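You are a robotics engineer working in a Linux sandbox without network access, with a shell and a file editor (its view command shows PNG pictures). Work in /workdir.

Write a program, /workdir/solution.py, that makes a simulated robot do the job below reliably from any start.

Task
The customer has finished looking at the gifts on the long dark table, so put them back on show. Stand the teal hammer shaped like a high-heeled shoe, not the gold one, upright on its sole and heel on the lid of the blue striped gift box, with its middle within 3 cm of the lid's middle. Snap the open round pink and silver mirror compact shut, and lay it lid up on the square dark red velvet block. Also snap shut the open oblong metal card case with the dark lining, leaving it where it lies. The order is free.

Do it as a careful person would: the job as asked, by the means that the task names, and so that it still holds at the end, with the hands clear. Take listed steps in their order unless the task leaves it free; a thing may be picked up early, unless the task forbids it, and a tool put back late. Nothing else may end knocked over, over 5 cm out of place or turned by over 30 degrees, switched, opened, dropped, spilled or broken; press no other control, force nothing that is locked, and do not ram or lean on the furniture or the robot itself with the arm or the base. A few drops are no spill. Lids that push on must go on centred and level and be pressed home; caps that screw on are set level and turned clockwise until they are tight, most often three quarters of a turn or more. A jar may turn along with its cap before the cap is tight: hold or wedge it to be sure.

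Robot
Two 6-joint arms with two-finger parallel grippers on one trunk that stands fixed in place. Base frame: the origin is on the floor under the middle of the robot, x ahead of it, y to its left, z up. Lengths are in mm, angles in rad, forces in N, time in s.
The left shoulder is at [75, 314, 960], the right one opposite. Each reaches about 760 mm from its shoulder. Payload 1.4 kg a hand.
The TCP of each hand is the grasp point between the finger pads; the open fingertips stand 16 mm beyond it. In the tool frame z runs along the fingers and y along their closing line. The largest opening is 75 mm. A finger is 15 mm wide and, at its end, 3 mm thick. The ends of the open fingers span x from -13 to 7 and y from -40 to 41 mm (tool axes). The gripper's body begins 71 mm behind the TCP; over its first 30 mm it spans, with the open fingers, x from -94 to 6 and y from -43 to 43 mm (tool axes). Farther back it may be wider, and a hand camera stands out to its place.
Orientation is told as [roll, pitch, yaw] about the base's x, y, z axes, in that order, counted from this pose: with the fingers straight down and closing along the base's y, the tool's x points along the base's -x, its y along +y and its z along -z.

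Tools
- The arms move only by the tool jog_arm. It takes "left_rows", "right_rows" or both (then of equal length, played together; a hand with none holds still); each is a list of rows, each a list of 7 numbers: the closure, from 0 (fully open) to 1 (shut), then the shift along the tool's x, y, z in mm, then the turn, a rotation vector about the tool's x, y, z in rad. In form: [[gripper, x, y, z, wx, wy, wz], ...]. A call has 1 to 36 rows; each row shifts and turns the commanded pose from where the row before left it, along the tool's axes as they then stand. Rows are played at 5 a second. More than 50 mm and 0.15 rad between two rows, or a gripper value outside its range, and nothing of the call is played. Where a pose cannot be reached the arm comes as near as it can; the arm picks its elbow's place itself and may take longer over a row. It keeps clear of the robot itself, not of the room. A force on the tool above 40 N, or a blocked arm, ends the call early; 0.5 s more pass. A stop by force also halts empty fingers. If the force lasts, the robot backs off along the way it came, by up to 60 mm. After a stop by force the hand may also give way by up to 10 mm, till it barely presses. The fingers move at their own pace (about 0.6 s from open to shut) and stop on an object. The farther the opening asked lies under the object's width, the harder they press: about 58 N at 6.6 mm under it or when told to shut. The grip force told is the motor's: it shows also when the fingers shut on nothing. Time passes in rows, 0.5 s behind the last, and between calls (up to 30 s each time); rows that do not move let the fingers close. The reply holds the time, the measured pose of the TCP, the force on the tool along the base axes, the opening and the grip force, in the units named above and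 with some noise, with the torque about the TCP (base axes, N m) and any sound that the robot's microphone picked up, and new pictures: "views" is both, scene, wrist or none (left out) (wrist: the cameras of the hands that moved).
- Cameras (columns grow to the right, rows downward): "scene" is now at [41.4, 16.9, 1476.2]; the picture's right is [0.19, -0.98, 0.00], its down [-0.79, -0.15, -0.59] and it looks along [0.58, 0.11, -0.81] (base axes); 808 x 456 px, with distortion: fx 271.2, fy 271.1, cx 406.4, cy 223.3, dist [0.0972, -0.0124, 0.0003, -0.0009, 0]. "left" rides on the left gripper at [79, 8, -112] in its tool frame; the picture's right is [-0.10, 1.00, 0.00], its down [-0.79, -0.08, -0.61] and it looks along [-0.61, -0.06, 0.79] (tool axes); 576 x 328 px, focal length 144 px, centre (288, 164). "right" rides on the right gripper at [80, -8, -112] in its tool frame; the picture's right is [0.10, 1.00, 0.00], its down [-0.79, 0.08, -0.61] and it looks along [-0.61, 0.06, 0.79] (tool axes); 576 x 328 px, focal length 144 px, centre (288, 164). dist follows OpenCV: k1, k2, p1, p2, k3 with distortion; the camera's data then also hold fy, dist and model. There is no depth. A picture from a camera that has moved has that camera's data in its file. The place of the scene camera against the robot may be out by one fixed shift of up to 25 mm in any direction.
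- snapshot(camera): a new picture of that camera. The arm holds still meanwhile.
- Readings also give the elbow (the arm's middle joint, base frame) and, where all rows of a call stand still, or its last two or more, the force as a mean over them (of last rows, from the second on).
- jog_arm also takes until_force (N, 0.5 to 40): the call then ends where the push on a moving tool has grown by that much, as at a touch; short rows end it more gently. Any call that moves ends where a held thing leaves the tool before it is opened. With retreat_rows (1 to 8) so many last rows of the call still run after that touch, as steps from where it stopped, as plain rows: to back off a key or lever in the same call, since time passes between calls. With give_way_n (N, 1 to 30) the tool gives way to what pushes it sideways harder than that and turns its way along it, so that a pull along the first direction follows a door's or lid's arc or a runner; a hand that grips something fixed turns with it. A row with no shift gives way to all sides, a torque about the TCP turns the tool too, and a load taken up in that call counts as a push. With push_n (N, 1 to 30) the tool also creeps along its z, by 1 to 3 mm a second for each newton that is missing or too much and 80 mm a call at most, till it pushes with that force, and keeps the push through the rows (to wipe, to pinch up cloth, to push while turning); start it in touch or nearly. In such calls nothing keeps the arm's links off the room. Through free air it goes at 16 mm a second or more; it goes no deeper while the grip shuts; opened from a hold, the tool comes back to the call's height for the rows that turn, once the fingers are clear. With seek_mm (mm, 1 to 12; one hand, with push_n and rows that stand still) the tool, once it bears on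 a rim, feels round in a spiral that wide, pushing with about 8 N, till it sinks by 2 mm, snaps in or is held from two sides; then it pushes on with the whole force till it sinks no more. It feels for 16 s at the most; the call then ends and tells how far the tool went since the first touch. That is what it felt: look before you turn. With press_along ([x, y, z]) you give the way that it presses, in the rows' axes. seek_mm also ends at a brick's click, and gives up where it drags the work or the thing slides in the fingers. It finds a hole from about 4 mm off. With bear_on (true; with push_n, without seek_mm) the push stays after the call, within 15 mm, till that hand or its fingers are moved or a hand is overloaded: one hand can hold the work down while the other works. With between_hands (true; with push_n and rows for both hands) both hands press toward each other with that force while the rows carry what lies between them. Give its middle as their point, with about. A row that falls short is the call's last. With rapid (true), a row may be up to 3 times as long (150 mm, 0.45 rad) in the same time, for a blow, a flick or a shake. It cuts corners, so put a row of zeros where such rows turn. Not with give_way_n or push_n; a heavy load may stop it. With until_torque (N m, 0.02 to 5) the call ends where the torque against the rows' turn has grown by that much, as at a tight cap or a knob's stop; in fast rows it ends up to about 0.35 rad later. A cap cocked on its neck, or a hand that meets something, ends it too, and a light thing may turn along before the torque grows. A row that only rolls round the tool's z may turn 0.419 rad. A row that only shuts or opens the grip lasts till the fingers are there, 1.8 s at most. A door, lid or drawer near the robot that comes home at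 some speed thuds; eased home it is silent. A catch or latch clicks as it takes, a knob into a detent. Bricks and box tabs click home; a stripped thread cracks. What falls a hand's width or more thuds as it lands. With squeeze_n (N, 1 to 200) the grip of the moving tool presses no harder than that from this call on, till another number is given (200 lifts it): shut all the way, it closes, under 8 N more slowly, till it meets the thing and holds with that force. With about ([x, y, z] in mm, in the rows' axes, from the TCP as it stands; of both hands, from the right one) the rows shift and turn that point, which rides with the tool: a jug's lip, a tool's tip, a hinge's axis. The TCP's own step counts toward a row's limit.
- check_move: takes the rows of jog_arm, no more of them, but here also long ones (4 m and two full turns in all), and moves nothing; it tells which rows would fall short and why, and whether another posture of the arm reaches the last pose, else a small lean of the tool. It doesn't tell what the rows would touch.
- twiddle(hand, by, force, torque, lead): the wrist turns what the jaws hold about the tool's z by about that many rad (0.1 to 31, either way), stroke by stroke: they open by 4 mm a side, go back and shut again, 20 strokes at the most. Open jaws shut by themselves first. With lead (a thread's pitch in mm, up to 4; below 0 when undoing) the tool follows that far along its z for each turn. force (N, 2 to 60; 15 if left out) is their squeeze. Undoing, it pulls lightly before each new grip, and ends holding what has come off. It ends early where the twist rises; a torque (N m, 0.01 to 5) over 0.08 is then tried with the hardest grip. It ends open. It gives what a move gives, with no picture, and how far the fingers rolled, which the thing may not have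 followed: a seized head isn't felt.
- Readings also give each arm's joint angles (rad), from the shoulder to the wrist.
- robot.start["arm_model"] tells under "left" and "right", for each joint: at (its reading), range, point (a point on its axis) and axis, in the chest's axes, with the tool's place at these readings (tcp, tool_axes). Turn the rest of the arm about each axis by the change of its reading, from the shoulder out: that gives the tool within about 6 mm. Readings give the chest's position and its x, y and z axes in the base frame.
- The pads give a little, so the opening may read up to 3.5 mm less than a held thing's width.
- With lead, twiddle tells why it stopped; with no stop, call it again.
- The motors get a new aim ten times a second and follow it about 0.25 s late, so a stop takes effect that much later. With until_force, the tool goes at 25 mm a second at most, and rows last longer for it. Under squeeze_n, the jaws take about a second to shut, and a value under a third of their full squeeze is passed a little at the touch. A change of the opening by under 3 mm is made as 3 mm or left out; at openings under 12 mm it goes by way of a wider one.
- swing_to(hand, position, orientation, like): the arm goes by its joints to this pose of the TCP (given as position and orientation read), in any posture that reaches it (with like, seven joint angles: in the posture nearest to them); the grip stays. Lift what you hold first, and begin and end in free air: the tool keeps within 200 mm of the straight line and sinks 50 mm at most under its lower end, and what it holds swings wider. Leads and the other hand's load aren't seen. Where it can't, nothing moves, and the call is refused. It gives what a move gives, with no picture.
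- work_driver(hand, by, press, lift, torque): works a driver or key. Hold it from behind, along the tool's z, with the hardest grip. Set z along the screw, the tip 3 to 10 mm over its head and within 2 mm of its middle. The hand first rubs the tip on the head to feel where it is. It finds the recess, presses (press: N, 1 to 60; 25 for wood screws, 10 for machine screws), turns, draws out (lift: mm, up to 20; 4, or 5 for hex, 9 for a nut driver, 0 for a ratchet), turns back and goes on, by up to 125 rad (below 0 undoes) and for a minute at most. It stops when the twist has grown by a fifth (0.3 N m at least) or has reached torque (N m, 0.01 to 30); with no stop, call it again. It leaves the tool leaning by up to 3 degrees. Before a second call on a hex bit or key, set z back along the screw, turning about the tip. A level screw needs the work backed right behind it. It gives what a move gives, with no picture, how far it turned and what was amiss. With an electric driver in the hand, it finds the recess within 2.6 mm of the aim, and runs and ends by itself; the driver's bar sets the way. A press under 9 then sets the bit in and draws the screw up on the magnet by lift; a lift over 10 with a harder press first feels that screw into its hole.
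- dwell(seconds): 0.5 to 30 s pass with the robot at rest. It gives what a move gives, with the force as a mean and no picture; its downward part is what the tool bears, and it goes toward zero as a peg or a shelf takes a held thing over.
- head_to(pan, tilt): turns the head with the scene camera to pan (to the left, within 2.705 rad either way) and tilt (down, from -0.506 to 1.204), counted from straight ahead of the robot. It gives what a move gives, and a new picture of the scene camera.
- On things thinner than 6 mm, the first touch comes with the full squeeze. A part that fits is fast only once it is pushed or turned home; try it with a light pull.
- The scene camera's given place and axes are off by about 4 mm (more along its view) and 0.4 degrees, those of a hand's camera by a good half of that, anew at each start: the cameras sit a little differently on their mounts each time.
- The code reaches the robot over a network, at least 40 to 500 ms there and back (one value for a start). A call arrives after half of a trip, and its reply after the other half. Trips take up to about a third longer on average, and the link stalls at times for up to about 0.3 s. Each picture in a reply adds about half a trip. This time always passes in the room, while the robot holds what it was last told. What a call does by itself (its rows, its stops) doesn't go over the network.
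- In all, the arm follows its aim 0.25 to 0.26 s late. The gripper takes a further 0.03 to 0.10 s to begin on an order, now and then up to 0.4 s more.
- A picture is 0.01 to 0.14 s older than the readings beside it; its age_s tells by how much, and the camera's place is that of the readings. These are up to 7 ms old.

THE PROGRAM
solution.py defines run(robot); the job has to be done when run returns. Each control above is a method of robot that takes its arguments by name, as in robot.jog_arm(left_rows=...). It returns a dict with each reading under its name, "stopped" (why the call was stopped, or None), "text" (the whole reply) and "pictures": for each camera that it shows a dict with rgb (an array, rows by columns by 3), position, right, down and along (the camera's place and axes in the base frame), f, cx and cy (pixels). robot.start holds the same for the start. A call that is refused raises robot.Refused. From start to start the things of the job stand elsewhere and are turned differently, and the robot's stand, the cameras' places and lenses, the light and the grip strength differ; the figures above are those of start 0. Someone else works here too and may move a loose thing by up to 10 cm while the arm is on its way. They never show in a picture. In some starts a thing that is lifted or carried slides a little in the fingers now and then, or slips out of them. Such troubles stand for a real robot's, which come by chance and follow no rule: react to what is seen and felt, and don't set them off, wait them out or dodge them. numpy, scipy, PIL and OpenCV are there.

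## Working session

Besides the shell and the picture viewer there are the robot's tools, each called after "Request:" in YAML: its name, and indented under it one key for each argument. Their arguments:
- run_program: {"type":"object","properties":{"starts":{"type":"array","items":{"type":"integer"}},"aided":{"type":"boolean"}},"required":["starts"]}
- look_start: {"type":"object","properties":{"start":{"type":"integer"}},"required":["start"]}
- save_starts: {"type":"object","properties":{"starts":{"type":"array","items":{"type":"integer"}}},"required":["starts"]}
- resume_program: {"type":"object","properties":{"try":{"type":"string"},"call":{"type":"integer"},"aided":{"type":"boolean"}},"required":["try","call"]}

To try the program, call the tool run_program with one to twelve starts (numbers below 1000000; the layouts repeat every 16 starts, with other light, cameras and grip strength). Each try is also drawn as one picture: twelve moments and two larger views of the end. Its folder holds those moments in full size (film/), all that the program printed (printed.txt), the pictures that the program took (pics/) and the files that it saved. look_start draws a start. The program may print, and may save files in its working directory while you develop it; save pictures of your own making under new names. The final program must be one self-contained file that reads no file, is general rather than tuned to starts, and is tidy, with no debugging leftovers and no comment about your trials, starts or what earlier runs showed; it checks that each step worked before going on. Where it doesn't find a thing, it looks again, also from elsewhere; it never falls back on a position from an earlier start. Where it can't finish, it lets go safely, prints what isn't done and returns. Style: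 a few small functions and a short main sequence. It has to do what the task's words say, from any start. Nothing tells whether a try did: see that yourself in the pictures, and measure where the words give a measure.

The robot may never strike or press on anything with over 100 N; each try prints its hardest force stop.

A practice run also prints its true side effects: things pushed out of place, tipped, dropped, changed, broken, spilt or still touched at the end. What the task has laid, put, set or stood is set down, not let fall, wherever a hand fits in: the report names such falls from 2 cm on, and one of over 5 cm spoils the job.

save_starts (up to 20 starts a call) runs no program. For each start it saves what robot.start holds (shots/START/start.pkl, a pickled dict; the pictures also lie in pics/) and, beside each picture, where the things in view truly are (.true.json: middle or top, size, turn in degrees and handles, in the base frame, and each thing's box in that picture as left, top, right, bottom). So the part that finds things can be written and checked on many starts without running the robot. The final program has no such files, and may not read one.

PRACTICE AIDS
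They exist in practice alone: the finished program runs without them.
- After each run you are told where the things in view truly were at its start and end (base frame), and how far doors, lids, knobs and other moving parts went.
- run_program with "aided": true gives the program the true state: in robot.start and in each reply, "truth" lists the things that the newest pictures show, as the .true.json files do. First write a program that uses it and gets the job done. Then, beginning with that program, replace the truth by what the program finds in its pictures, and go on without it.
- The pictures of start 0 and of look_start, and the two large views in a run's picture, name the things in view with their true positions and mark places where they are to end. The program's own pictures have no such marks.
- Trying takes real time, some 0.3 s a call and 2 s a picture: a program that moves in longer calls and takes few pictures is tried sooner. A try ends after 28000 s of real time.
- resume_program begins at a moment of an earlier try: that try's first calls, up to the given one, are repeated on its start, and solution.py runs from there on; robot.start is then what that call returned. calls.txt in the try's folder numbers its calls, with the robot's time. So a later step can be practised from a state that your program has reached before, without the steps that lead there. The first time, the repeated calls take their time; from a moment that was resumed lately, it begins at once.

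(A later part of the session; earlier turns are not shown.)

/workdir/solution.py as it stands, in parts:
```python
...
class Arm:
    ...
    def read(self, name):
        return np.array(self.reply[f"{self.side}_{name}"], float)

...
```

View /workdir/runs/044_start540/film.png

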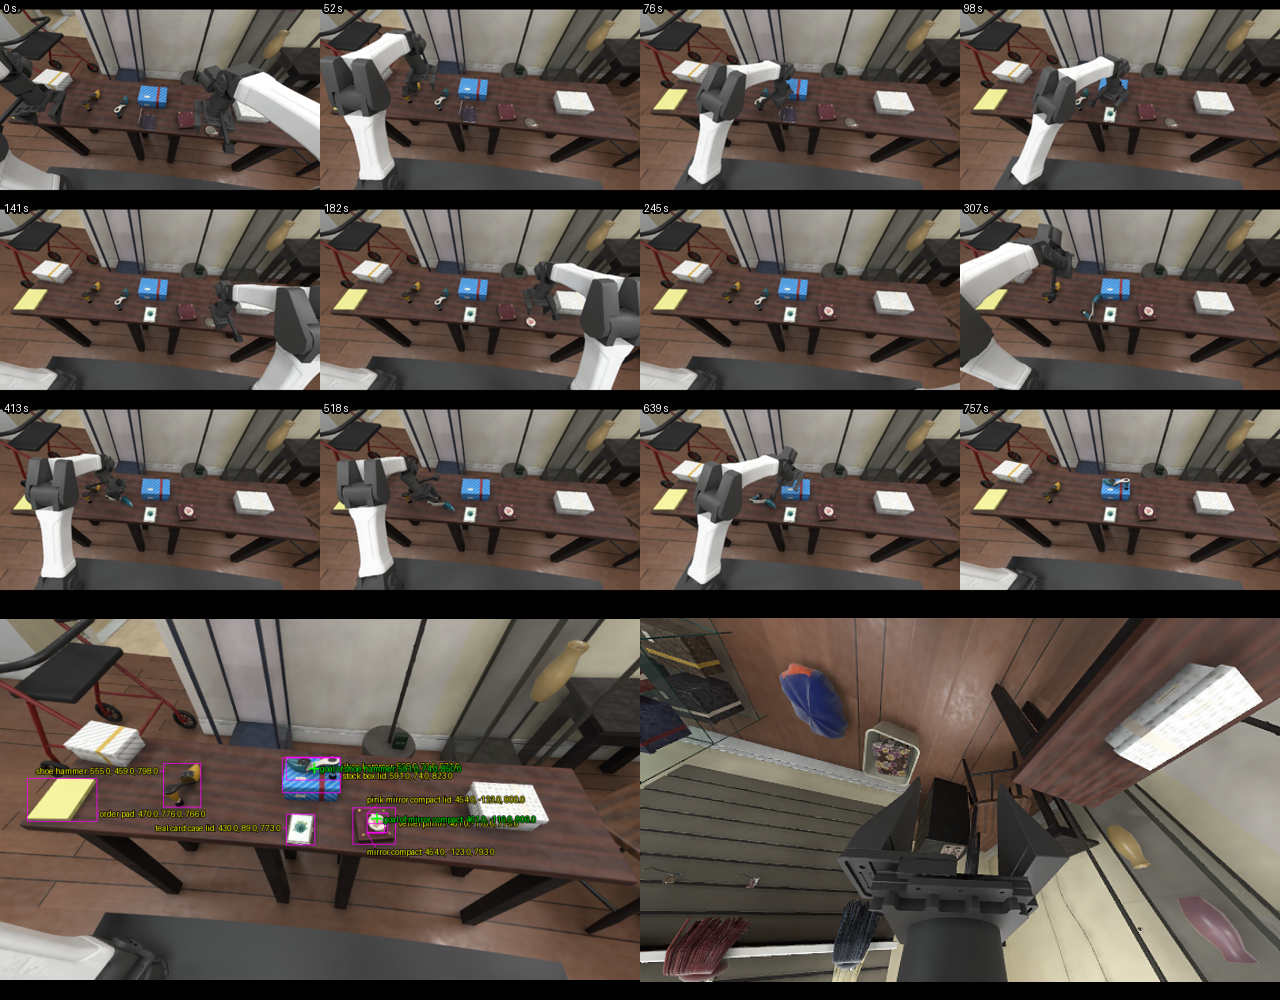

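Request:
run_program:
  starts: [548,549,550,551,552,553,554,555,556,557,558,559]
  aided: false

```text
start 548: the program ran to its end; ended at 369 s after 170 calls; force stops 0; side effects: none; picture: runs/045_start548/film.png
truly, at the start (base frame, mm): shoe hammer middle [688.0, 261.0, 798.0], turned 0.0 degrees; stock box lid middle [660.0, 80.0, 823.0], turned -90.0 degrees; pink mirror compact lid middle [431.0, -142.0, 793.0], turned to 100.1 degrees (shut 0.0, open 115.0); mirror compact middle [421.0, -109.0, 763.0], turned -163.0 degrees; velvet plinth middle [639.0, -123.0, 775.0], turned 58.0 degrees; teal card case lid middle [500.0, 123.0, 803.0], turned to 100.0 degrees (shut 0.0, open 115.0); card case middle [500.0, 80.0, 765.0], turned -90.0 degrees; shoe hammer middle [625.0, 450.0, 798.0], turned 0.0 degrees; velvet corner middle [629.0, -81.0, 791.0], turned to 14.0 degrees (shut 0.0, open 26.0); order pad middle [470.0, 726.0, 766.0], turned -86.0 degrees
truly, at the end (base frame, mm): shoe hammer middle [668.0, 75.0, 871.0], turned -56.0 degrees; stock box lid middle [660.0, 80.0, 823.0], turned -90.0 degrees; pink mirror compact lid middle [644.0, -132.0, 800.0], turned to -0.0 degrees (shut 0.0, open 115.0); mirror compact middle [644.0, -132.0, 793.0], turned 170.0 degrees; velvet plinth middle [638.0, -122.0, 775.0], turned 58.0 degrees; teal card case lid middle [501.0, 78.0, 773.0], turned to -0.0 degrees (shut 0.0, open 115.0); order pad middle [470.0, 726.0, 766.0], turned -86.0 degrees; stock box lid middle [550.0, -526.0, 815.0], turned -89.0 degrees
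truly, parts that move: pink mirror compact lid turns from 0 (shut) to 115 (open) degrees: 100.1 at the start, -0 to 100.1 on the way, -0 at the end; teal card case lid turns from 0 (shut) to 115 (open) degrees: 100 at the start, -0 to 100 on the way, -0 at the end; velvet corner turns from 0 (shut) to 26 (open) degrees: 14 at the start, 13.9 to 14 on the way, 13.9 at the end

start 549: the program ran to its end; ended at 399 s after 169 calls; force stops 0; side effects: none; picture: runs/045_start549/film.png
truly, at the start (base frame, mm): shoe hammer middle [586.0, 410.0, 798.0], turned 0.0 degrees; stock box lid middle [640.0, 162.0, 823.0], turned -90.0 degrees; pink mirror compact lid middle [490.0, -167.0, 793.0], turned to 100.1 degrees (shut 0.0, open 115.0); mirror compact middle [485.0, -201.0, 763.0], turned -9.0 degrees; velvet plinth middle [670.0, -131.0, 775.0], turned 95.0 degrees; teal card case lid middle [480.0, 205.0, 803.0], turned to 100.0 degrees (shut 0.0, open 115.0); shoe hammer middle [605.0, 532.0, 798.0], turned 0.0 degrees; velvet corner middle [636.0, -103.0, 791.0], turned to 14.0 degrees (shut 0.0, open 26.0); card case middle [480.0, 162.0, 765.0], turned -90.0 degrees; order pad middle [520.0, 726.0, 766.0], turned -86.0 degrees
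truly, at the end (base frame, mm): shoe hammer middle [652.0, 150.0, 871.0], turned -57.0 degrees; stock box lid middle [640.0, 162.0, 823.0], turned -90.0 degrees; pink mirror compact lid middle [681.0, -132.0, 800.0], turned to -0.0 degrees (shut 0.0, open 115.0); mirror compact middle [681.0, -132.0, 793.0], turned -32.0 degrees; velvet plinth middle [670.0, -131.0, 775.0], turned 95.0 degrees; teal card case lid middle [480.0, 161.0, 773.0], turned to -0.0 degrees (shut 0.0, open 115.0)
truly, parts that move: pink mirror compact lid turns from 0 (shut) to 115 (open) degrees: 100.1 at the start, -0 to 100.1 on the way, -0 at the end; teal card case lid turns from 0 (shut) to 115 (open) degrees: 100 at the start, -0 to 100 on the way, -0 at the end; velvet corner turns from 0 (shut) to 26 (open) degrees: 14 at the start, 13.9 to 14 on the way, 13.9 at the end; brass tack slides from 0 (shut) to 9 (open) mm: 0 at the start, 0 to 0 on the way, 0 at the end

start 550: the program ran to its end; ended at 376 s after 175 calls; force stops 0; side effects: none; picture: runs/045_start550/film.png
truly, at the start (base frame, mm): shoe hammer middle [457.0, 230.0, 798.0], turned 0.0 degrees; stock box lid middle [627.0, 80.0, 823.0], turned -90.0 degrees; pink mirror compact lid middle [552.0, -77.0, 793.0], turned to 100.1 degrees (shut 0.0, open 115.0); mirror compact middle [527.0, -101.0, 763.0], turned -46.0 degrees; velvet plinth middle [648.0, -266.0, 775.0], turned -18.0 degrees; teal card case lid middle [467.0, 123.0, 803.0], turned to 100.0 degrees (shut 0.0, open 115.0); shoe hammer middle [592.0, 450.0, 798.0], turned 0.0 degrees; card case middle [467.0, 80.0, 765.0], turned -90.0 degrees; order pad middle [470.0, 726.0, 766.0], turned -86.0 degrees; stock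 box middle [627.0, 80.0, 794.0], turned -90.0 degrees; velvet corner middle [687.0, -247.0, 791.0], turned to 14.0 degrees (shut 0.0, open 26.0)
truly, at the end (base frame, mm): shoe hammer middle [637.0, 76.0, 871.0], turned -56.0 degrees; stock box lid middle [627.0, 80.0, 823.0], turned -90.0 degrees; pink mirror compact lid middle [648.0, -186.0, 800.0], turned to -0.0 degrees (shut 0.0, open 115.0); mirror compact middle [648.0, -186.0, 793.0], turned -65.0 degrees; velvet plinth middle [653.0, -181.0, 775.0], turned -17.0 degrees; teal card case lid middle [467.0, 80.0, 773.0], turned to -0.0 degrees (shut 0.0, open 115.0); order pad middle [470.0, 726.0, 766.0], turned -86.0 degrees; stock box lid middle [550.0, -526.0, 815.0], turned -89.0 degrees
truly, parts that move: pink mirror compact lid turns from 0 (shut) to 115 (open) degrees: 100.1 at the start, -0 to 100.1 on the way, -0 at the end; teal card case lid turns from 0 (shut) to 115 (open) degrees: 100 at the start, -0 to 100 on the way, -0 at the end; velvet corner turns from 0 (shut) to 26 (open) degrees: 14 at the start, 14 to 14 on the way, 14 at the end; brass tack slides from 0 (shut) to 9 (open) mm: 0 at the start, 0 to 0 on the way, 0 at the end

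start 551: the program ran to its end; ended at 357 s after 170 calls; force stops 0; side effects: none; picture: runs/045_start551/film.png
truly, at the start (base frame, mm): shoe hammer middle [594.0, 478.0, 798.0], turned 0.0 degrees; stock box lid middle [590.0, 202.0, 823.0], turned -90.0 degrees; pink mirror compact lid middle [465.0, -21.0, 793.0], turned to 100.1 degrees (shut 0.0, open 115.0); mirror compact middle [434.0, -4.0, 763.0], turned -119.0 degrees; velvet plinth middle [684.0, -126.0, 775.0], turned -169.0 degrees; teal card case lid middle [430.0, 245.0, 803.0], turned to 100.0 degrees (shut 0.0, open 115.0); card case middle [430.0, 202.0, 765.0], turned -90.0 degrees; shoe hammer middle [555.0, 572.0, 798.0], turned 0.0 degrees; order pad middle [470.0, 776.0, 766.0], turned -86.0 degrees; stock box middle [590.0, 202.0, 794.0], turned -90.0 degrees
truly, at the end (base frame, mm): shoe hammer middle [599.0, 192.0, 871.0], turned -55.0 degrees; stock box lid middle [591.0, 202.0, 823.0], turned -90.0 degrees; pink mirror compact lid middle [689.0, -118.0, 800.0], turned to -0.0 degrees (shut 0.0, open 115.0); velvet plinth middle [684.0, -126.0, 775.0], turned -169.0 degrees; teal card case lid middle [430.0, 200.0, 773.0], turned to -0.0 degrees (shut 0.0, open 115.0); shoe hammer middle [555.0, 572.0, 798.0], turned 0.0 degrees; order pad middle [470.0, 776.0, 766.0], turned -86.0 degrees
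truly, parts that move: pink mirror compact lid turns from 0 (shut) to 115 (open) degrees: 100.1 at the start, -0 to 100.1 on the way, -0 at the end; teal card case lid turns from 0 (shut) to 115 (open) degrees: 100 at the start, -0 to 100 on the way, -0 at the end; velvet corner turns from 0 (shut) to 26 (open) degrees: 14 at the start, 14 to 14 on the way, 14 at the end; brass tack slides from 0 (shut) to 9 (open) mm: 0 at the start, 0 to 0 on the way, 0 at the end

start 552: the program ran to its end; ended at 357 s after 171 calls; force stops 0; side effects: none; picture: runs/045_start552/film.png
truly, at the start (base frame, mm): shoe hammer middle [435.0, 381.0, 798.0], turned 0.0 degrees; stock box lid middle [540.0, 220.0, 823.0], turned -90.0 degrees; pink mirror compact lid middle [443.0, -171.0, 793.0], turned to 100.1 degrees (shut 0.0, open 115.0); mirror compact middle [436.0, -137.0, 763.0], turned -168.0 degrees; velvet plinth middle [409.0, 28.0, 775.0], turned -63.0 degrees; teal card case lid middle [380.0, 263.0, 803.0], turned to 100.0 degrees (shut 0.0, open 115.0); velvet corner middle [450.0, 14.0, 791.0], turned to 14.0 degrees (shut 0.0, open 26.0); shoe hammer middle [505.0, 590.0, 798.0], turned 0.0 degrees; card case middle [380.0, 220.0, 765.0], turned -90.0 degrees; order pad middle [420.0, 776.0, 766.0], turned -86.0 degrees; stock box middle [540.0, 220.0, 794.0], turned -90.0 degrees
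truly, at the end (base frame, mm): shoe hammer middle [543.0, 215.0, 871.0], turned -60.0 degrees; stock box lid middle [541.0, 220.0, 823.0], turned -90.0 degrees; pink mirror compact lid middle [404.0, 30.0, 800.0], turned to -0.0 degrees (shut 0.0, open 115.0); mirror compact middle [403.0, 29.0, 793.0], turned 170.0 degrees; velvet plinth middle [409.0, 28.0, 775.0], turned -63.0 degrees; teal card case lid middle [380.0, 219.0, 773.0], turned to -0.0 degrees (shut 0.0, open 115.0); shoe hammer middle [505.0, 590.0, 798.0], turned 0.0 degrees; order pad middle [420.0, 776.0, 766.0], turned -86.0 degrees; stock box lid middle [500.0, -476.0, 815.0], turned -89.0 degrees; stock box middle [500.0, -476.0, 790.0], turned -89.0 degrees
truly, parts that move: pink mirror compact lid turns from 0 (shut) to 115 (open) degrees: 100.1 at the start, -0 to 100.1 on the way, -0 at the end; teal card case lid turns from 0 (shut) to 115 (open) degrees: 100 at the start, -0 to 100 on the way, -0 at the end; velvet corner turns from 0 (shut) to 26 (open) degrees: 14 at the start, 14 to 14 on the way, 14 at the end; brass tack slides from 0 (shut) to 9 (open) mm: 0 at the start, 0 to 0 on the way, 0 at the end

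start 553: the program ran to its end; ended at 545 s after 186 calls; force stops 0; side effects: none; picture: runs/045_start553/film.png
truly, at the start (base frame, mm): shoe hammer middle [497.0, 245.0, 798.0], turned 0.0 degrees; stock box lid middle [590.0, 47.0, 823.0], turned -90.0 degrees; pink mirror compact lid middle [433.0, -102.0, 793.0], turned to 100.1 degrees (shut 0.0, open 115.0); mirror compact middle [419.0, -134.0, 763.0], turned -24.0 degrees; velvet plinth middle [569.0, -179.0, 775.0], turned 51.0 degrees; teal card case lid middle [430.0, 90.0, 803.0], turned to 100.0 degrees (shut 0.0, open 115.0); shoe hammer middle [555.0, 417.0, 798.0], turned 0.0 degrees; card case middle [430.0, 47.0, 765.0], turned -90.0 degrees; velvet corner middle [565.0, -136.0, 791.0], turned to 14.0 degrees (shut 0.0, open 26.0); stock box middle [590.0, 47.0, 794.0], turned -90.0 degrees; order pad middle [470.0, 776.0, 766.0], turned -86.0 degrees
truly, at the end (base frame, mm): shoe hammer middle [599.0, 38.0, 871.0], turned -55.0 degrees; stock box lid middle [591.0, 47.0, 823.0], turned -90.0 degrees; pink mirror compact lid middle [568.0, -190.0, 800.0], turned to -0.0 degrees (shut 0.0, open 115.0); mirror compact middle [568.0, -190.0, 793.0], turned -8.0 degrees; velvet plinth middle [569.0, -179.0, 775.0], turned 51.0 degrees; teal card case lid middle [430.0, 47.0, 773.0], turned to -0.0 degrees (shut 0.0, open 115.0); order pad middle [470.0, 776.0, 766.0], turned -86.0 degrees
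truly, parts that move: pink mirror compact lid turns from 0 (shut) to 115 (open) degrees: 100.1 at the start, -0 to 100.1 on the way, -0 at the end; teal card case lid turns from 0 (shut) to 115 (open) degrees: 100 at the start, -0 to 100 on the way, -0 at the end; velvet corner turns from 0 (shut) to 26 (open) degrees: 14 at the start, 13.9 to 14 on the way, 13.9 at the end; brass tack slides from 0 (shut) to 9 (open) mm: 0 at the start, 0 to 0 on the way, 0 at the end
Setback with the hammer: the hammer isn't where it was.

start 554: the program ran to its end; ended at 489 s after 201 calls; force stops 0; side effects: none; picture: runs/045_start554/film.png
truly, at the start (base frame, mm): shoe hammer middle [568.0, 239.0, 798.0], turned 0.0 degrees; stock box lid middle [590.0, 17.0, 823.0], turned -90.0 degrees; pink mirror compact lid middle [462.0, -101.0, 793.0], turned to 100.1 degrees (shut 0.0, open 115.0); mirror compact middle [495.0, -114.0, 763.0], turned 68.0 degrees; velvet plinth middle [590.0, -288.0, 775.0], turned 70.0 degrees; teal card case lid middle [430.0, 60.0, 803.0], turned to 100.0 degrees (shut 0.0, open 115.0); shoe hammer middle [555.0, 387.0, 798.0], turned 0.0 degrees; card case middle [430.0, 17.0, 765.0], turned -90.0 degrees; velvet corner middle [572.0, -249.0, 791.0], turned to 14.0 degrees (shut 0.0, open 26.0); stock box middle [590.0, 17.0, 794.0], turned -90.0 degrees; stock box lid middle [550.0, -476.0, 815.0], turned -89.0 degrees
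truly, at the end (base frame, mm): shoe hammer middle [597.0, 12.0, 871.0], turned -54.0 degrees; stock box lid middle [591.0, 16.0, 823.0], turned -90.0 degrees; pink mirror compact lid middle [595.0, -293.0, 800.0], turned to -0.0 degrees (shut 0.0, open 115.0); mirror compact middle [595.0, -293.0, 793.0], turned 28.0 degrees; velvet plinth middle [590.0, -288.0, 775.0], turned 70.0 degrees; teal card case lid middle [431.0, 16.0, 773.0], turned to -0.0 degrees (shut 0.0, open 115.0); order pad middle [470.0, 776.0, 766.0], turned -86.0 degrees
truly, parts that move: pink mirror compact lid turns from 0 (shut) to 115 (open) degrees: 100.1 at the start, -0 to 100.1 on the way, -0 at the end; teal card case lid turns from 0 (shut) to 115 (open) degrees: 100 at the start, -0 to 100 on the way, -0 at the end; velvet corner turns from 0 (shut) to 26 (open) degrees: 14 at the start, 14 to 14 on the way, 14 at the end; brass tack slides from 0 (shut) to 9 (open) mm: 0 at the start, 0 to 0 on the way, 0 at the end
Setback with the hammer: it slipped out of the fingers.

start 555: the program ran to its end; ended at 435 s after 171 calls; force stops 0; side effects: none; picture: runs/045_start555/film.png
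truly, at the start (base frame, mm): shoe hammer middle [541.0, 379.0, 798.0], turned 0.0 degrees; stock box lid middle [678.0, 80.0, 823.0], turned -90.0 degrees; pink mirror compact lid middle [618.0, -178.0, 793.0], turned to 100.1 degrees (shut 0.0, open 115.0); mirror compact middle [603.0, -146.0, 763.0], turned -155.0 degrees; velvet plinth middle [687.0, -290.0, 775.0], turned 52.0 degrees; teal card case lid middle [518.0, 123.0, 803.0], turned to 100.0 degrees (shut 0.0, open 115.0); card case middle [518.0, 80.0, 765.0], turned -90.0 degrees; shoe hammer middle [643.0, 450.0, 798.0], turned 0.0 degrees; order pad middle [470.0, 726.0, 766.0], turned -86.0 degrees; velvet corner middle [682.0, -247.0, 791.0], turned to 14.0 degrees (shut 0.0, open 26.0)
truly, at the end (base frame, mm): shoe hammer middle [680.0, 81.0, 871.0], turned -56.0 degrees; stock box lid middle [678.0, 80.0, 823.0], turned -90.0 degrees; pink mirror compact lid middle [687.0, -301.0, 800.0], turned to -0.0 degrees (shut 0.0, open 115.0); mirror compact middle [686.0, -301.0, 793.0], turned 112.0 degrees; velvet plinth middle [687.0, -290.0, 775.0], turned 52.0 degrees; teal card case lid middle [518.0, 80.0, 773.0], turned to -0.0 degrees (shut 0.0, open 115.0); order pad middle [470.0, 726.0, 766.0], turned -86.0 degrees
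truly, parts that move: pink mirror compact lid turns from 0 (shut) to 115 (open) degrees: 100.1 at the start, -0 to 100.1 on the way, -0 at the end; teal card case lid turns from 0 (shut) to 115 (open) degrees: 100 at the start, -0 to 100 on the way, -0 at the end; velvet corner turns from 0 (shut) to 26 (open) degrees: 14 at the start, 14 to 14 on the way, 14 at the end; brass tack slides from 0 (shut) to 9 (open) mm: 0 at the start, 0 to 0 on the way, 0 at the end

start 556: the program ran to its end; ended at 403 s after 171 calls; force stops 0; side effects: none; picture: runs/045_start556/film.png
truly, at the start (base frame, mm): shoe hammer middle [522.0, 268.0, 798.0], turned 0.0 degrees; stock box lid middle [590.0, 89.0, 823.0], turned -90.0 degrees; pink mirror compact lid middle [380.0, -253.0, 793.0], turned to 100.1 degrees (shut 0.0, open 115.0); mirror compact middle [415.0, -247.0, 763.0], turned 99.0 degrees; velvet plinth middle [461.0, -116.0, 775.0], turned 11.0 degrees; teal card case lid middle [430.0, 132.0, 803.0], turned to 100.0 degrees (shut 0.0, open 115.0); velvet corner middle [486.0, -80.0, 791.0], turned to 14.0 degrees (shut 0.0, open 26.0); shoe hammer middle [555.0, 459.0, 798.0], turned 0.0 degrees; stock box lid middle [550.0, -476.0, 815.0], turned -89.0 degrees; card case middle [430.0, 89.0, 765.0], turned -90.0 degrees; stock box middle [550.0, -476.0, 790.0], turned -89.0 degrees; order pad middle [470.0, 776.0, 766.0], turned -86.0 degrees
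truly, at the end (base frame, mm): shoe hammer middle [594.0, 85.0, 871.0], turned -55.0 degrees; stock box lid middle [591.0, 88.0, 823.0], turned -90.0 degrees; pink mirror compact lid middle [453.0, -122.0, 800.0], turned to -0.0 degrees (shut 0.0, open 115.0); mirror compact middle [452.0, -122.0, 793.0], turned 114.0 degrees; velvet plinth middle [461.0, -116.0, 775.0], turned 11.0 degrees; teal card case lid middle [430.0, 89.0, 773.0], turned to -0.0 degrees (shut 0.0, open 115.0); order pad middle [470.0, 776.0, 766.0], turned -86.0 degrees; shoe hammer middle [555.0, 459.0, 798.0], turned 0.0 degrees
truly, parts that move: pink mirror compact lid turns from 0 (shut) to 115 (open) degrees: 100.1 at the start, -0 to 100.1 on the way, -0 at the end; teal card case lid turns from 0 (shut) to 115 (open) degrees: 100 at the start, -0 to 100 on the way, -0 at the end; velvet corner turns from 0 (shut) to 26 (open) degrees: 14 at the start, 13.9 to 14 on the way, 13.9 at the end; brass tack slides from 0 (shut) to 9 (open) mm: 0 at the start, 0 to 0 on the way, 0 at the end

start 557: the program ran to its end; ended at 400 s after 198 calls; force stops 0; side effects: none; picture: runs/045_start557/film.png
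truly, at the start (base frame, mm): shoe hammer middle [573.0, 205.0, 798.0], turned 0.0 degrees; stock box lid middle [723.0, 80.0, 823.0], turned -90.0 degrees; pink mirror compact lid middle [629.0, -27.0, 793.0], turned to 100.1 degrees (shut 0.0, open 115.0); mirror compact middle [594.0, -30.0, 763.0], turned -85.0 degrees; velvet plinth middle [698.0, -154.0, 775.0], turned 101.0 degrees; teal card case lid middle [563.0, 123.0, 803.0], turned to 100.0 degrees (shut 0.0, open 115.0); card case middle [563.0, 80.0, 765.0], turned -90.0 degrees; order pad middle [520.0, 726.0, 766.0], turned -86.0 degrees; shoe hammer middle [688.0, 450.0, 798.0], turned 0.0 degrees
truly, at the end (base frame, mm): shoe hammer middle [729.0, 80.0, 871.0], turned -52.0 degrees; stock box lid middle [723.0, 80.0, 823.0], turned -90.0 degrees; pink mirror compact lid middle [701.0, -163.0, 800.0], turned to -0.0 degrees (shut 0.0, open 115.0); velvet plinth middle [698.0, -154.0, 775.0], turned 101.0 degrees; teal card case lid middle [563.0, 79.0, 773.0], turned to -0.0 degrees (shut 0.0, open 115.0)
truly, parts that move: pink mirror compact lid turns from 0 (shut) to 115 (open) degrees: 100.1 at the start, -0 to 100.1 on the way, -0 at the end; teal card case lid turns from 0 (shut) to 115 (open) degrees: 100 at the start, -0 to 100 on the way, -0 at the end; velvet corner turns from 0 (shut) to 26 (open) degrees: 14 at the start, 14 to 14 on the way, 14 at the end; brass tack slides from 0 (shut) to 9 (open) mm: 0 at the start, 0 to 0 on the way, 0 at the end
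Setback with the compact: the catch doesn't click.

start 558: the program ran to its end; ended at 360 s after 166 calls; force stops 0; side effects: none; picture: runs/045_start558/film.png
truly, at the start (base frame, mm): shoe hammer middle [618.0, 253.0, 798.0], turned 0.0 degrees; stock box lid middle [590.0, 91.0, 823.0], turned -90.0 degrees; pink mirror compact lid middle [465.0, -46.0, 793.0], turned to 100.1 degrees (shut 0.0, open 115.0); mirror compact middle [463.0, -11.0, 763.0], turned -177.0 degrees; velvet plinth middle [586.0, -113.0, 775.0], turned -167.0 degrees; teal card case lid middle [430.0, 134.0, 803.0], turned to 100.0 degrees (shut 0.0, open 115.0); velvet corner middle [563.0, -150.0, 791.0], turned to 14.0 degrees (shut 0.0, open 26.0); shoe hammer middle [555.0, 461.0, 798.0], turned 0.0 degrees; card case middle [430.0, 91.0, 765.0], turned -90.0 degrees; stock box middle [590.0, 91.0, 794.0], turned -90.0 degrees; order pad middle [470.0, 776.0, 766.0], turned -86.0 degrees
truly, at the end (base frame, mm): shoe hammer middle [595.0, 88.0, 871.0], turned -56.0 degrees; stock box lid middle [590.0, 91.0, 823.0], turned -90.0 degrees; pink mirror compact lid middle [593.0, -106.0, 800.0], turned to -0.0 degrees (shut 0.0, open 115.0); mirror compact middle [593.0, -106.0, 793.0], turned 153.0 degrees; velvet plinth middle [586.0, -113.0, 775.0], turned -167.0 degrees; teal card case lid middle [430.0, 91.0, 773.0], turned to -0.0 degrees (shut 0.0, open 115.0); order pad middle [470.0, 776.0, 766.0], turned -86.0 degrees
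truly, parts that move: pink mirror compact lid turns from 0 (shut) to 115 (open) degrees: 100.1 at the start, -0 to 100.1 on the way, -0 at the end; teal card case lid turns from 0 (shut) to 115 (open) degrees: 100 at the start, -0 to 100 on the way, -0 at the end; velvet corner turns from 0 (shut) to 26 (open) degrees: 14 at the start, 14 to 14 on the way, 14 at the end; brass tack slides from 0 (shut) to 9 (open) mm: 0 at the start, 0 to 0 on the way, 0 at the end

start 559: the program ran to its end; ended at 417 s after 170 calls; force stops 0; side effects: none; picture: runs/045_start559/film.png
truly, at the start (base frame, mm): shoe hammer middle [454.0, 485.0, 798.0], turned 0.0 degrees; stock box lid middle [540.0, 201.0, 823.0], turned -90.0 degrees; pink mirror compact lid middle [441.0, 35.0, 793.0], turned to 100.1 degrees (shut 0.0, open 115.0); mirror compact middle [465.0, 10.0, 763.0], turned 44.0 degrees; velvet plinth middle [627.0, 36.0, 775.0], turned 40.0 degrees; teal card case lid middle [380.0, 244.0, 803.0], turned to 100.0 degrees (shut 0.0, open 115.0); card case middle [380.0, 201.0, 765.0], turned -90.0 degrees; stock box middle [540.0, 201.0, 794.0], turned -90.0 degrees; velvet corner middle [631.0, 79.0, 791.0], turned to 14.0 degrees (shut 0.0, open 26.0); shoe hammer middle [505.0, 571.0, 798.0], turned 0.0 degrees
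truly, at the end (base frame, mm): shoe hammer middle [549.0, 191.0, 871.0], turned -65.0 degrees; stock box lid middle [541.0, 201.0, 823.0], turned -90.0 degrees; pink mirror compact lid middle [625.0, 30.0, 800.0], turned to -0.0 degrees (shut 0.0, open 115.0); mirror compact middle [625.0, 31.0, 793.0], turned 68.0 degrees; velvet plinth middle [627.0, 36.0, 775.0], turned 40.0 degrees; teal card case lid middle [380.0, 200.0, 773.0], turned to -0.0 degrees (shut 0.0, open 115.0); shoe hammer middle [505.0, 571.0, 798.0], turned 0.0 degrees; order pad middle [420.0, 776.0, 766.0], turned -86.0 degrees; stock box lid middle [500.0, -476.0, 815.0], turned -89.0 degrees; stock box middle [500.0, -476.0, 790.0], turned -89.0 degrees
truly, parts that move: pink mirror compact lid turns from 0 (shut) to 115 (open) degrees: 100.1 at the start, -0 to 100.1 on the way, -0 at the end; teal card case lid turns from 0 (shut) to 115 (open) degrees: 100 at the start, -0 to 100 on the way, -0 at the end; velvet corner turns from 0 (shut) to 26 (open) degrees: 14 at the start, 14 to 14 on the way, 14 at the end; brass tack slides from 0 (shut) to 9 (open) mm: 0 at the start, 0 to 0 on the way, 0 at the end
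```

View /workdir/runs/045_start550/film.png

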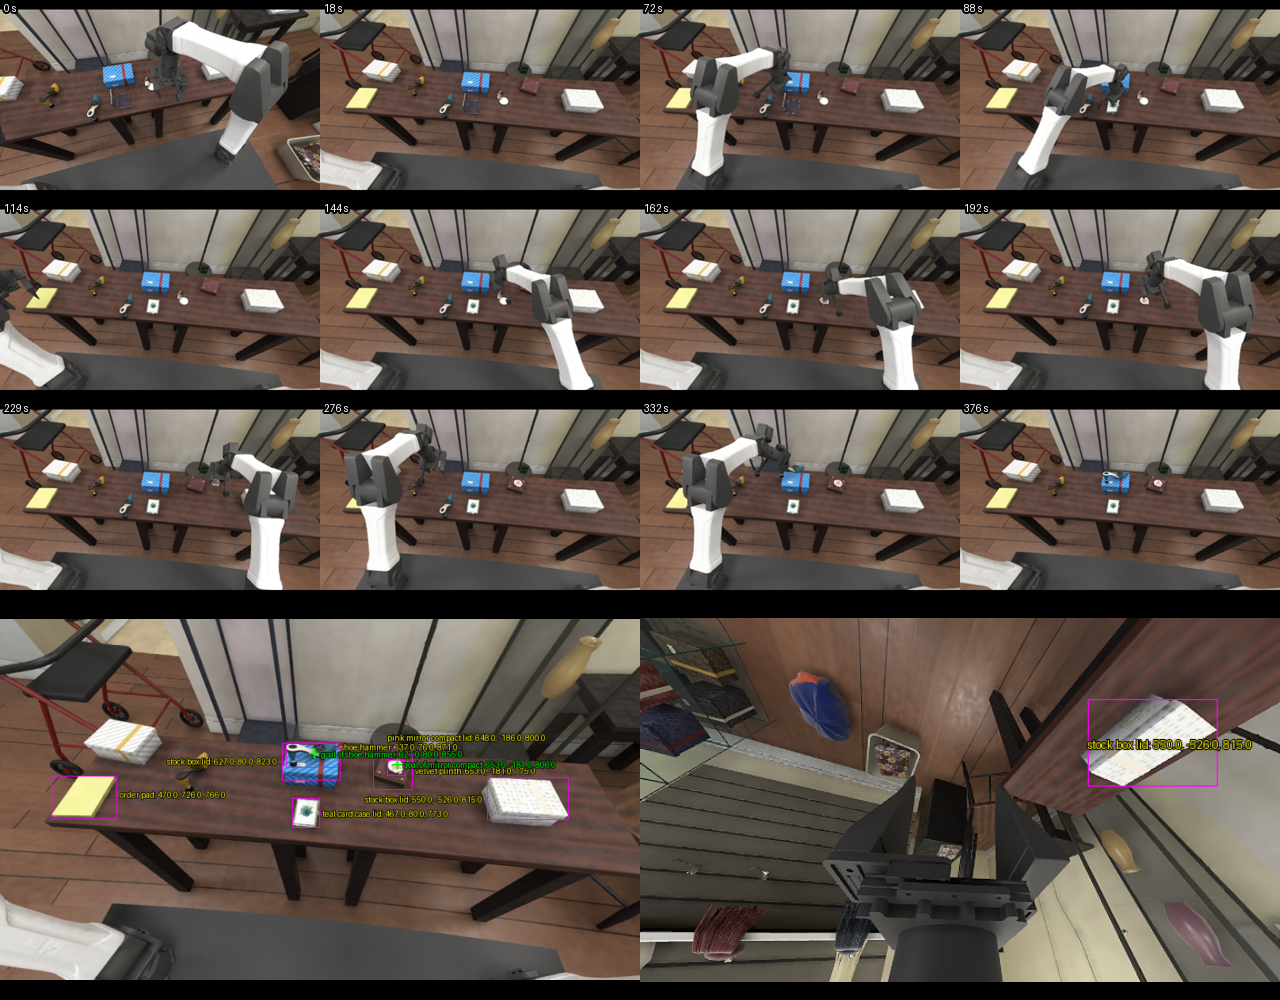

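View /workdir/runs/045_start554/film.png

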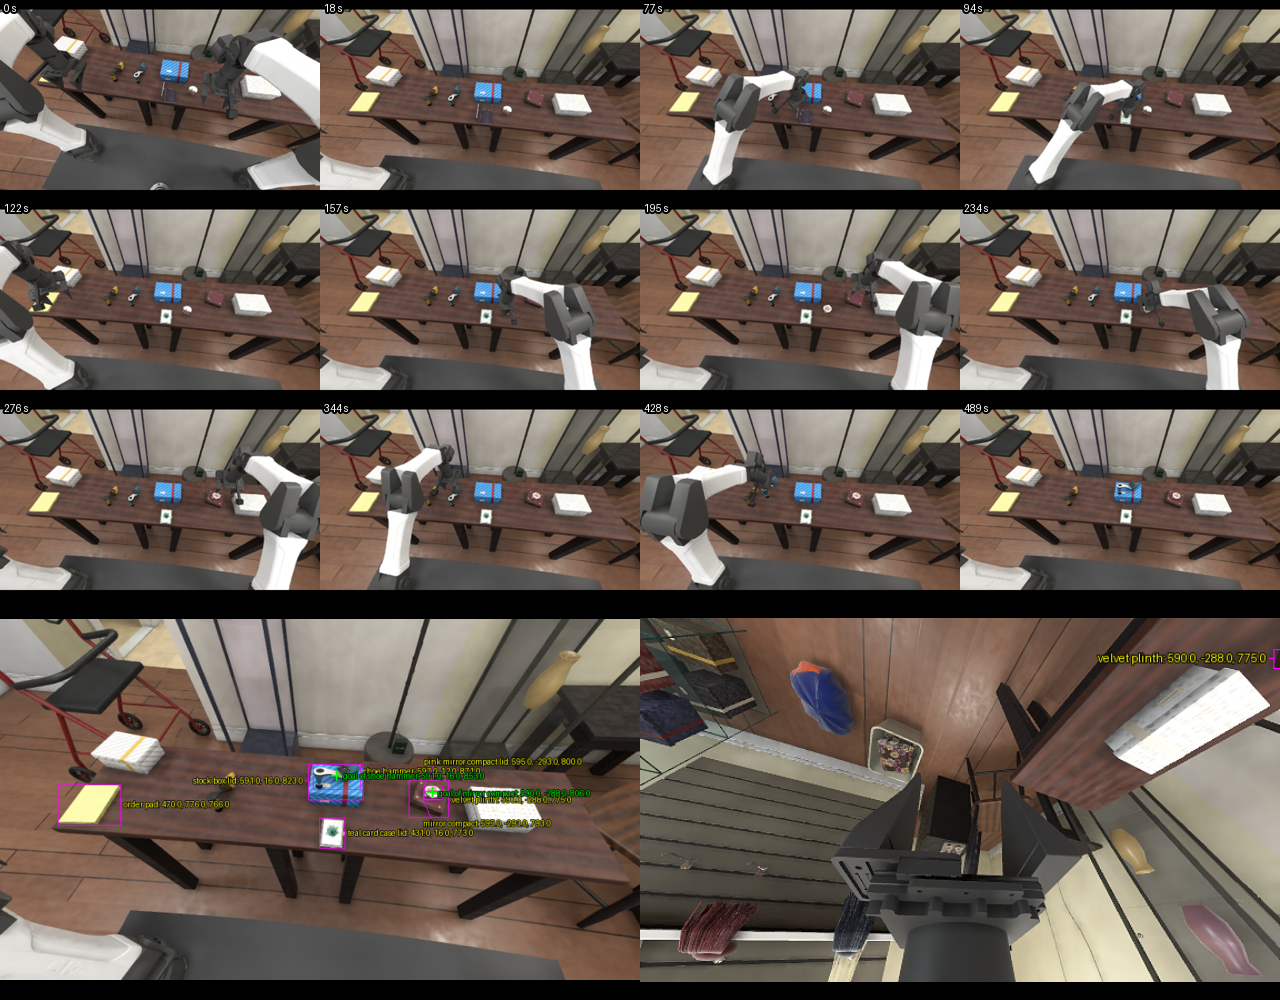

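```bash
cd /workdir; grep -n -i -E "start [0-9]|trial|debug|truth|open\(|pickle|imwrite|np\.load|TODO" solution.py | head; python3 -c "import ast;ast.parse(open('solution.py').read());print('ok')"; for d in runs/044_* runs/045_*; do if [ -s $d/printed.txt ]; then echo "$d: $(tr '\n' '|' < $d/printed.txt)"; fi; done; tail -50 solution.py
```

```text
ok
runs/044_start538: Setback with the hammer: the hammer isn't where it was.|
runs/044_start540: Setback with the hammer: it slipped out of the fingers.|Setback with the hammer: the hand can't get there.|Setback with the hammer: it slipped out of the fingers.|
runs/045_start553: Setback with the hammer: the hammer isn't where it was.|
runs/045_start554: Setback with the hammer: it slipped out of the fingers.|
runs/045_start557: Setback with the compact: the catch doesn't click.|
        return True
    try:
        plan = choose(arm, hammer_options(hammer, box), shop.others(name), OPENINGS[name],
                      most=115 if hammer.fallen else 1000)
    except Trouble:
        if not hammer.fallen:
            raise
        turn_round(shop, arm, name)
    else:
        carry(shop, arm, name, *plan)
    return False


def recover(shop, name):
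    """Get the hands clear after a setback.  After every third one the thing is searched for afresh."""
    for arm in shop.arms:
        arm.setbacks += 1
        if arm.setbacks % 3 == 0:
            shop.things.pop(name, None)
        if arm.position[2] < TABLE_TOP + 150:
            with suppress(Trouble, shop.robot.Refused):
                arm.withdraw()


def persist(shop, step, name):
    """Repeat a step till it is seen to be done, and tell whether it ever was."""
    for arm in shop.arms:
        arm.setbacks = 0
    for _ in range(10):
        try:
            if step(shop, name):
                return True
        except (Trouble, shop.robot.Refused) as trouble:
            print(f"Setback with the {name}: {trouble}.")
            recover(shop, name)
    return False


JOBS = [(shut, "case", "shutting the card case"), (shut, "compact", "shutting the compact"),
        (lay_compact, "compact", "laying the compact on the velvet block"),
        (stand_hammer, "hammer", "standing the hammer on the gift box")]


def run(robot):
    shop = Shop(robot)
    for step, name, job in JOBS:
        if not persist(shop, step, name):
            print(f"Not done: {job}.")
    with suppress(Trouble, robot.Refused):
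        shop.park(*shop.arms)
```

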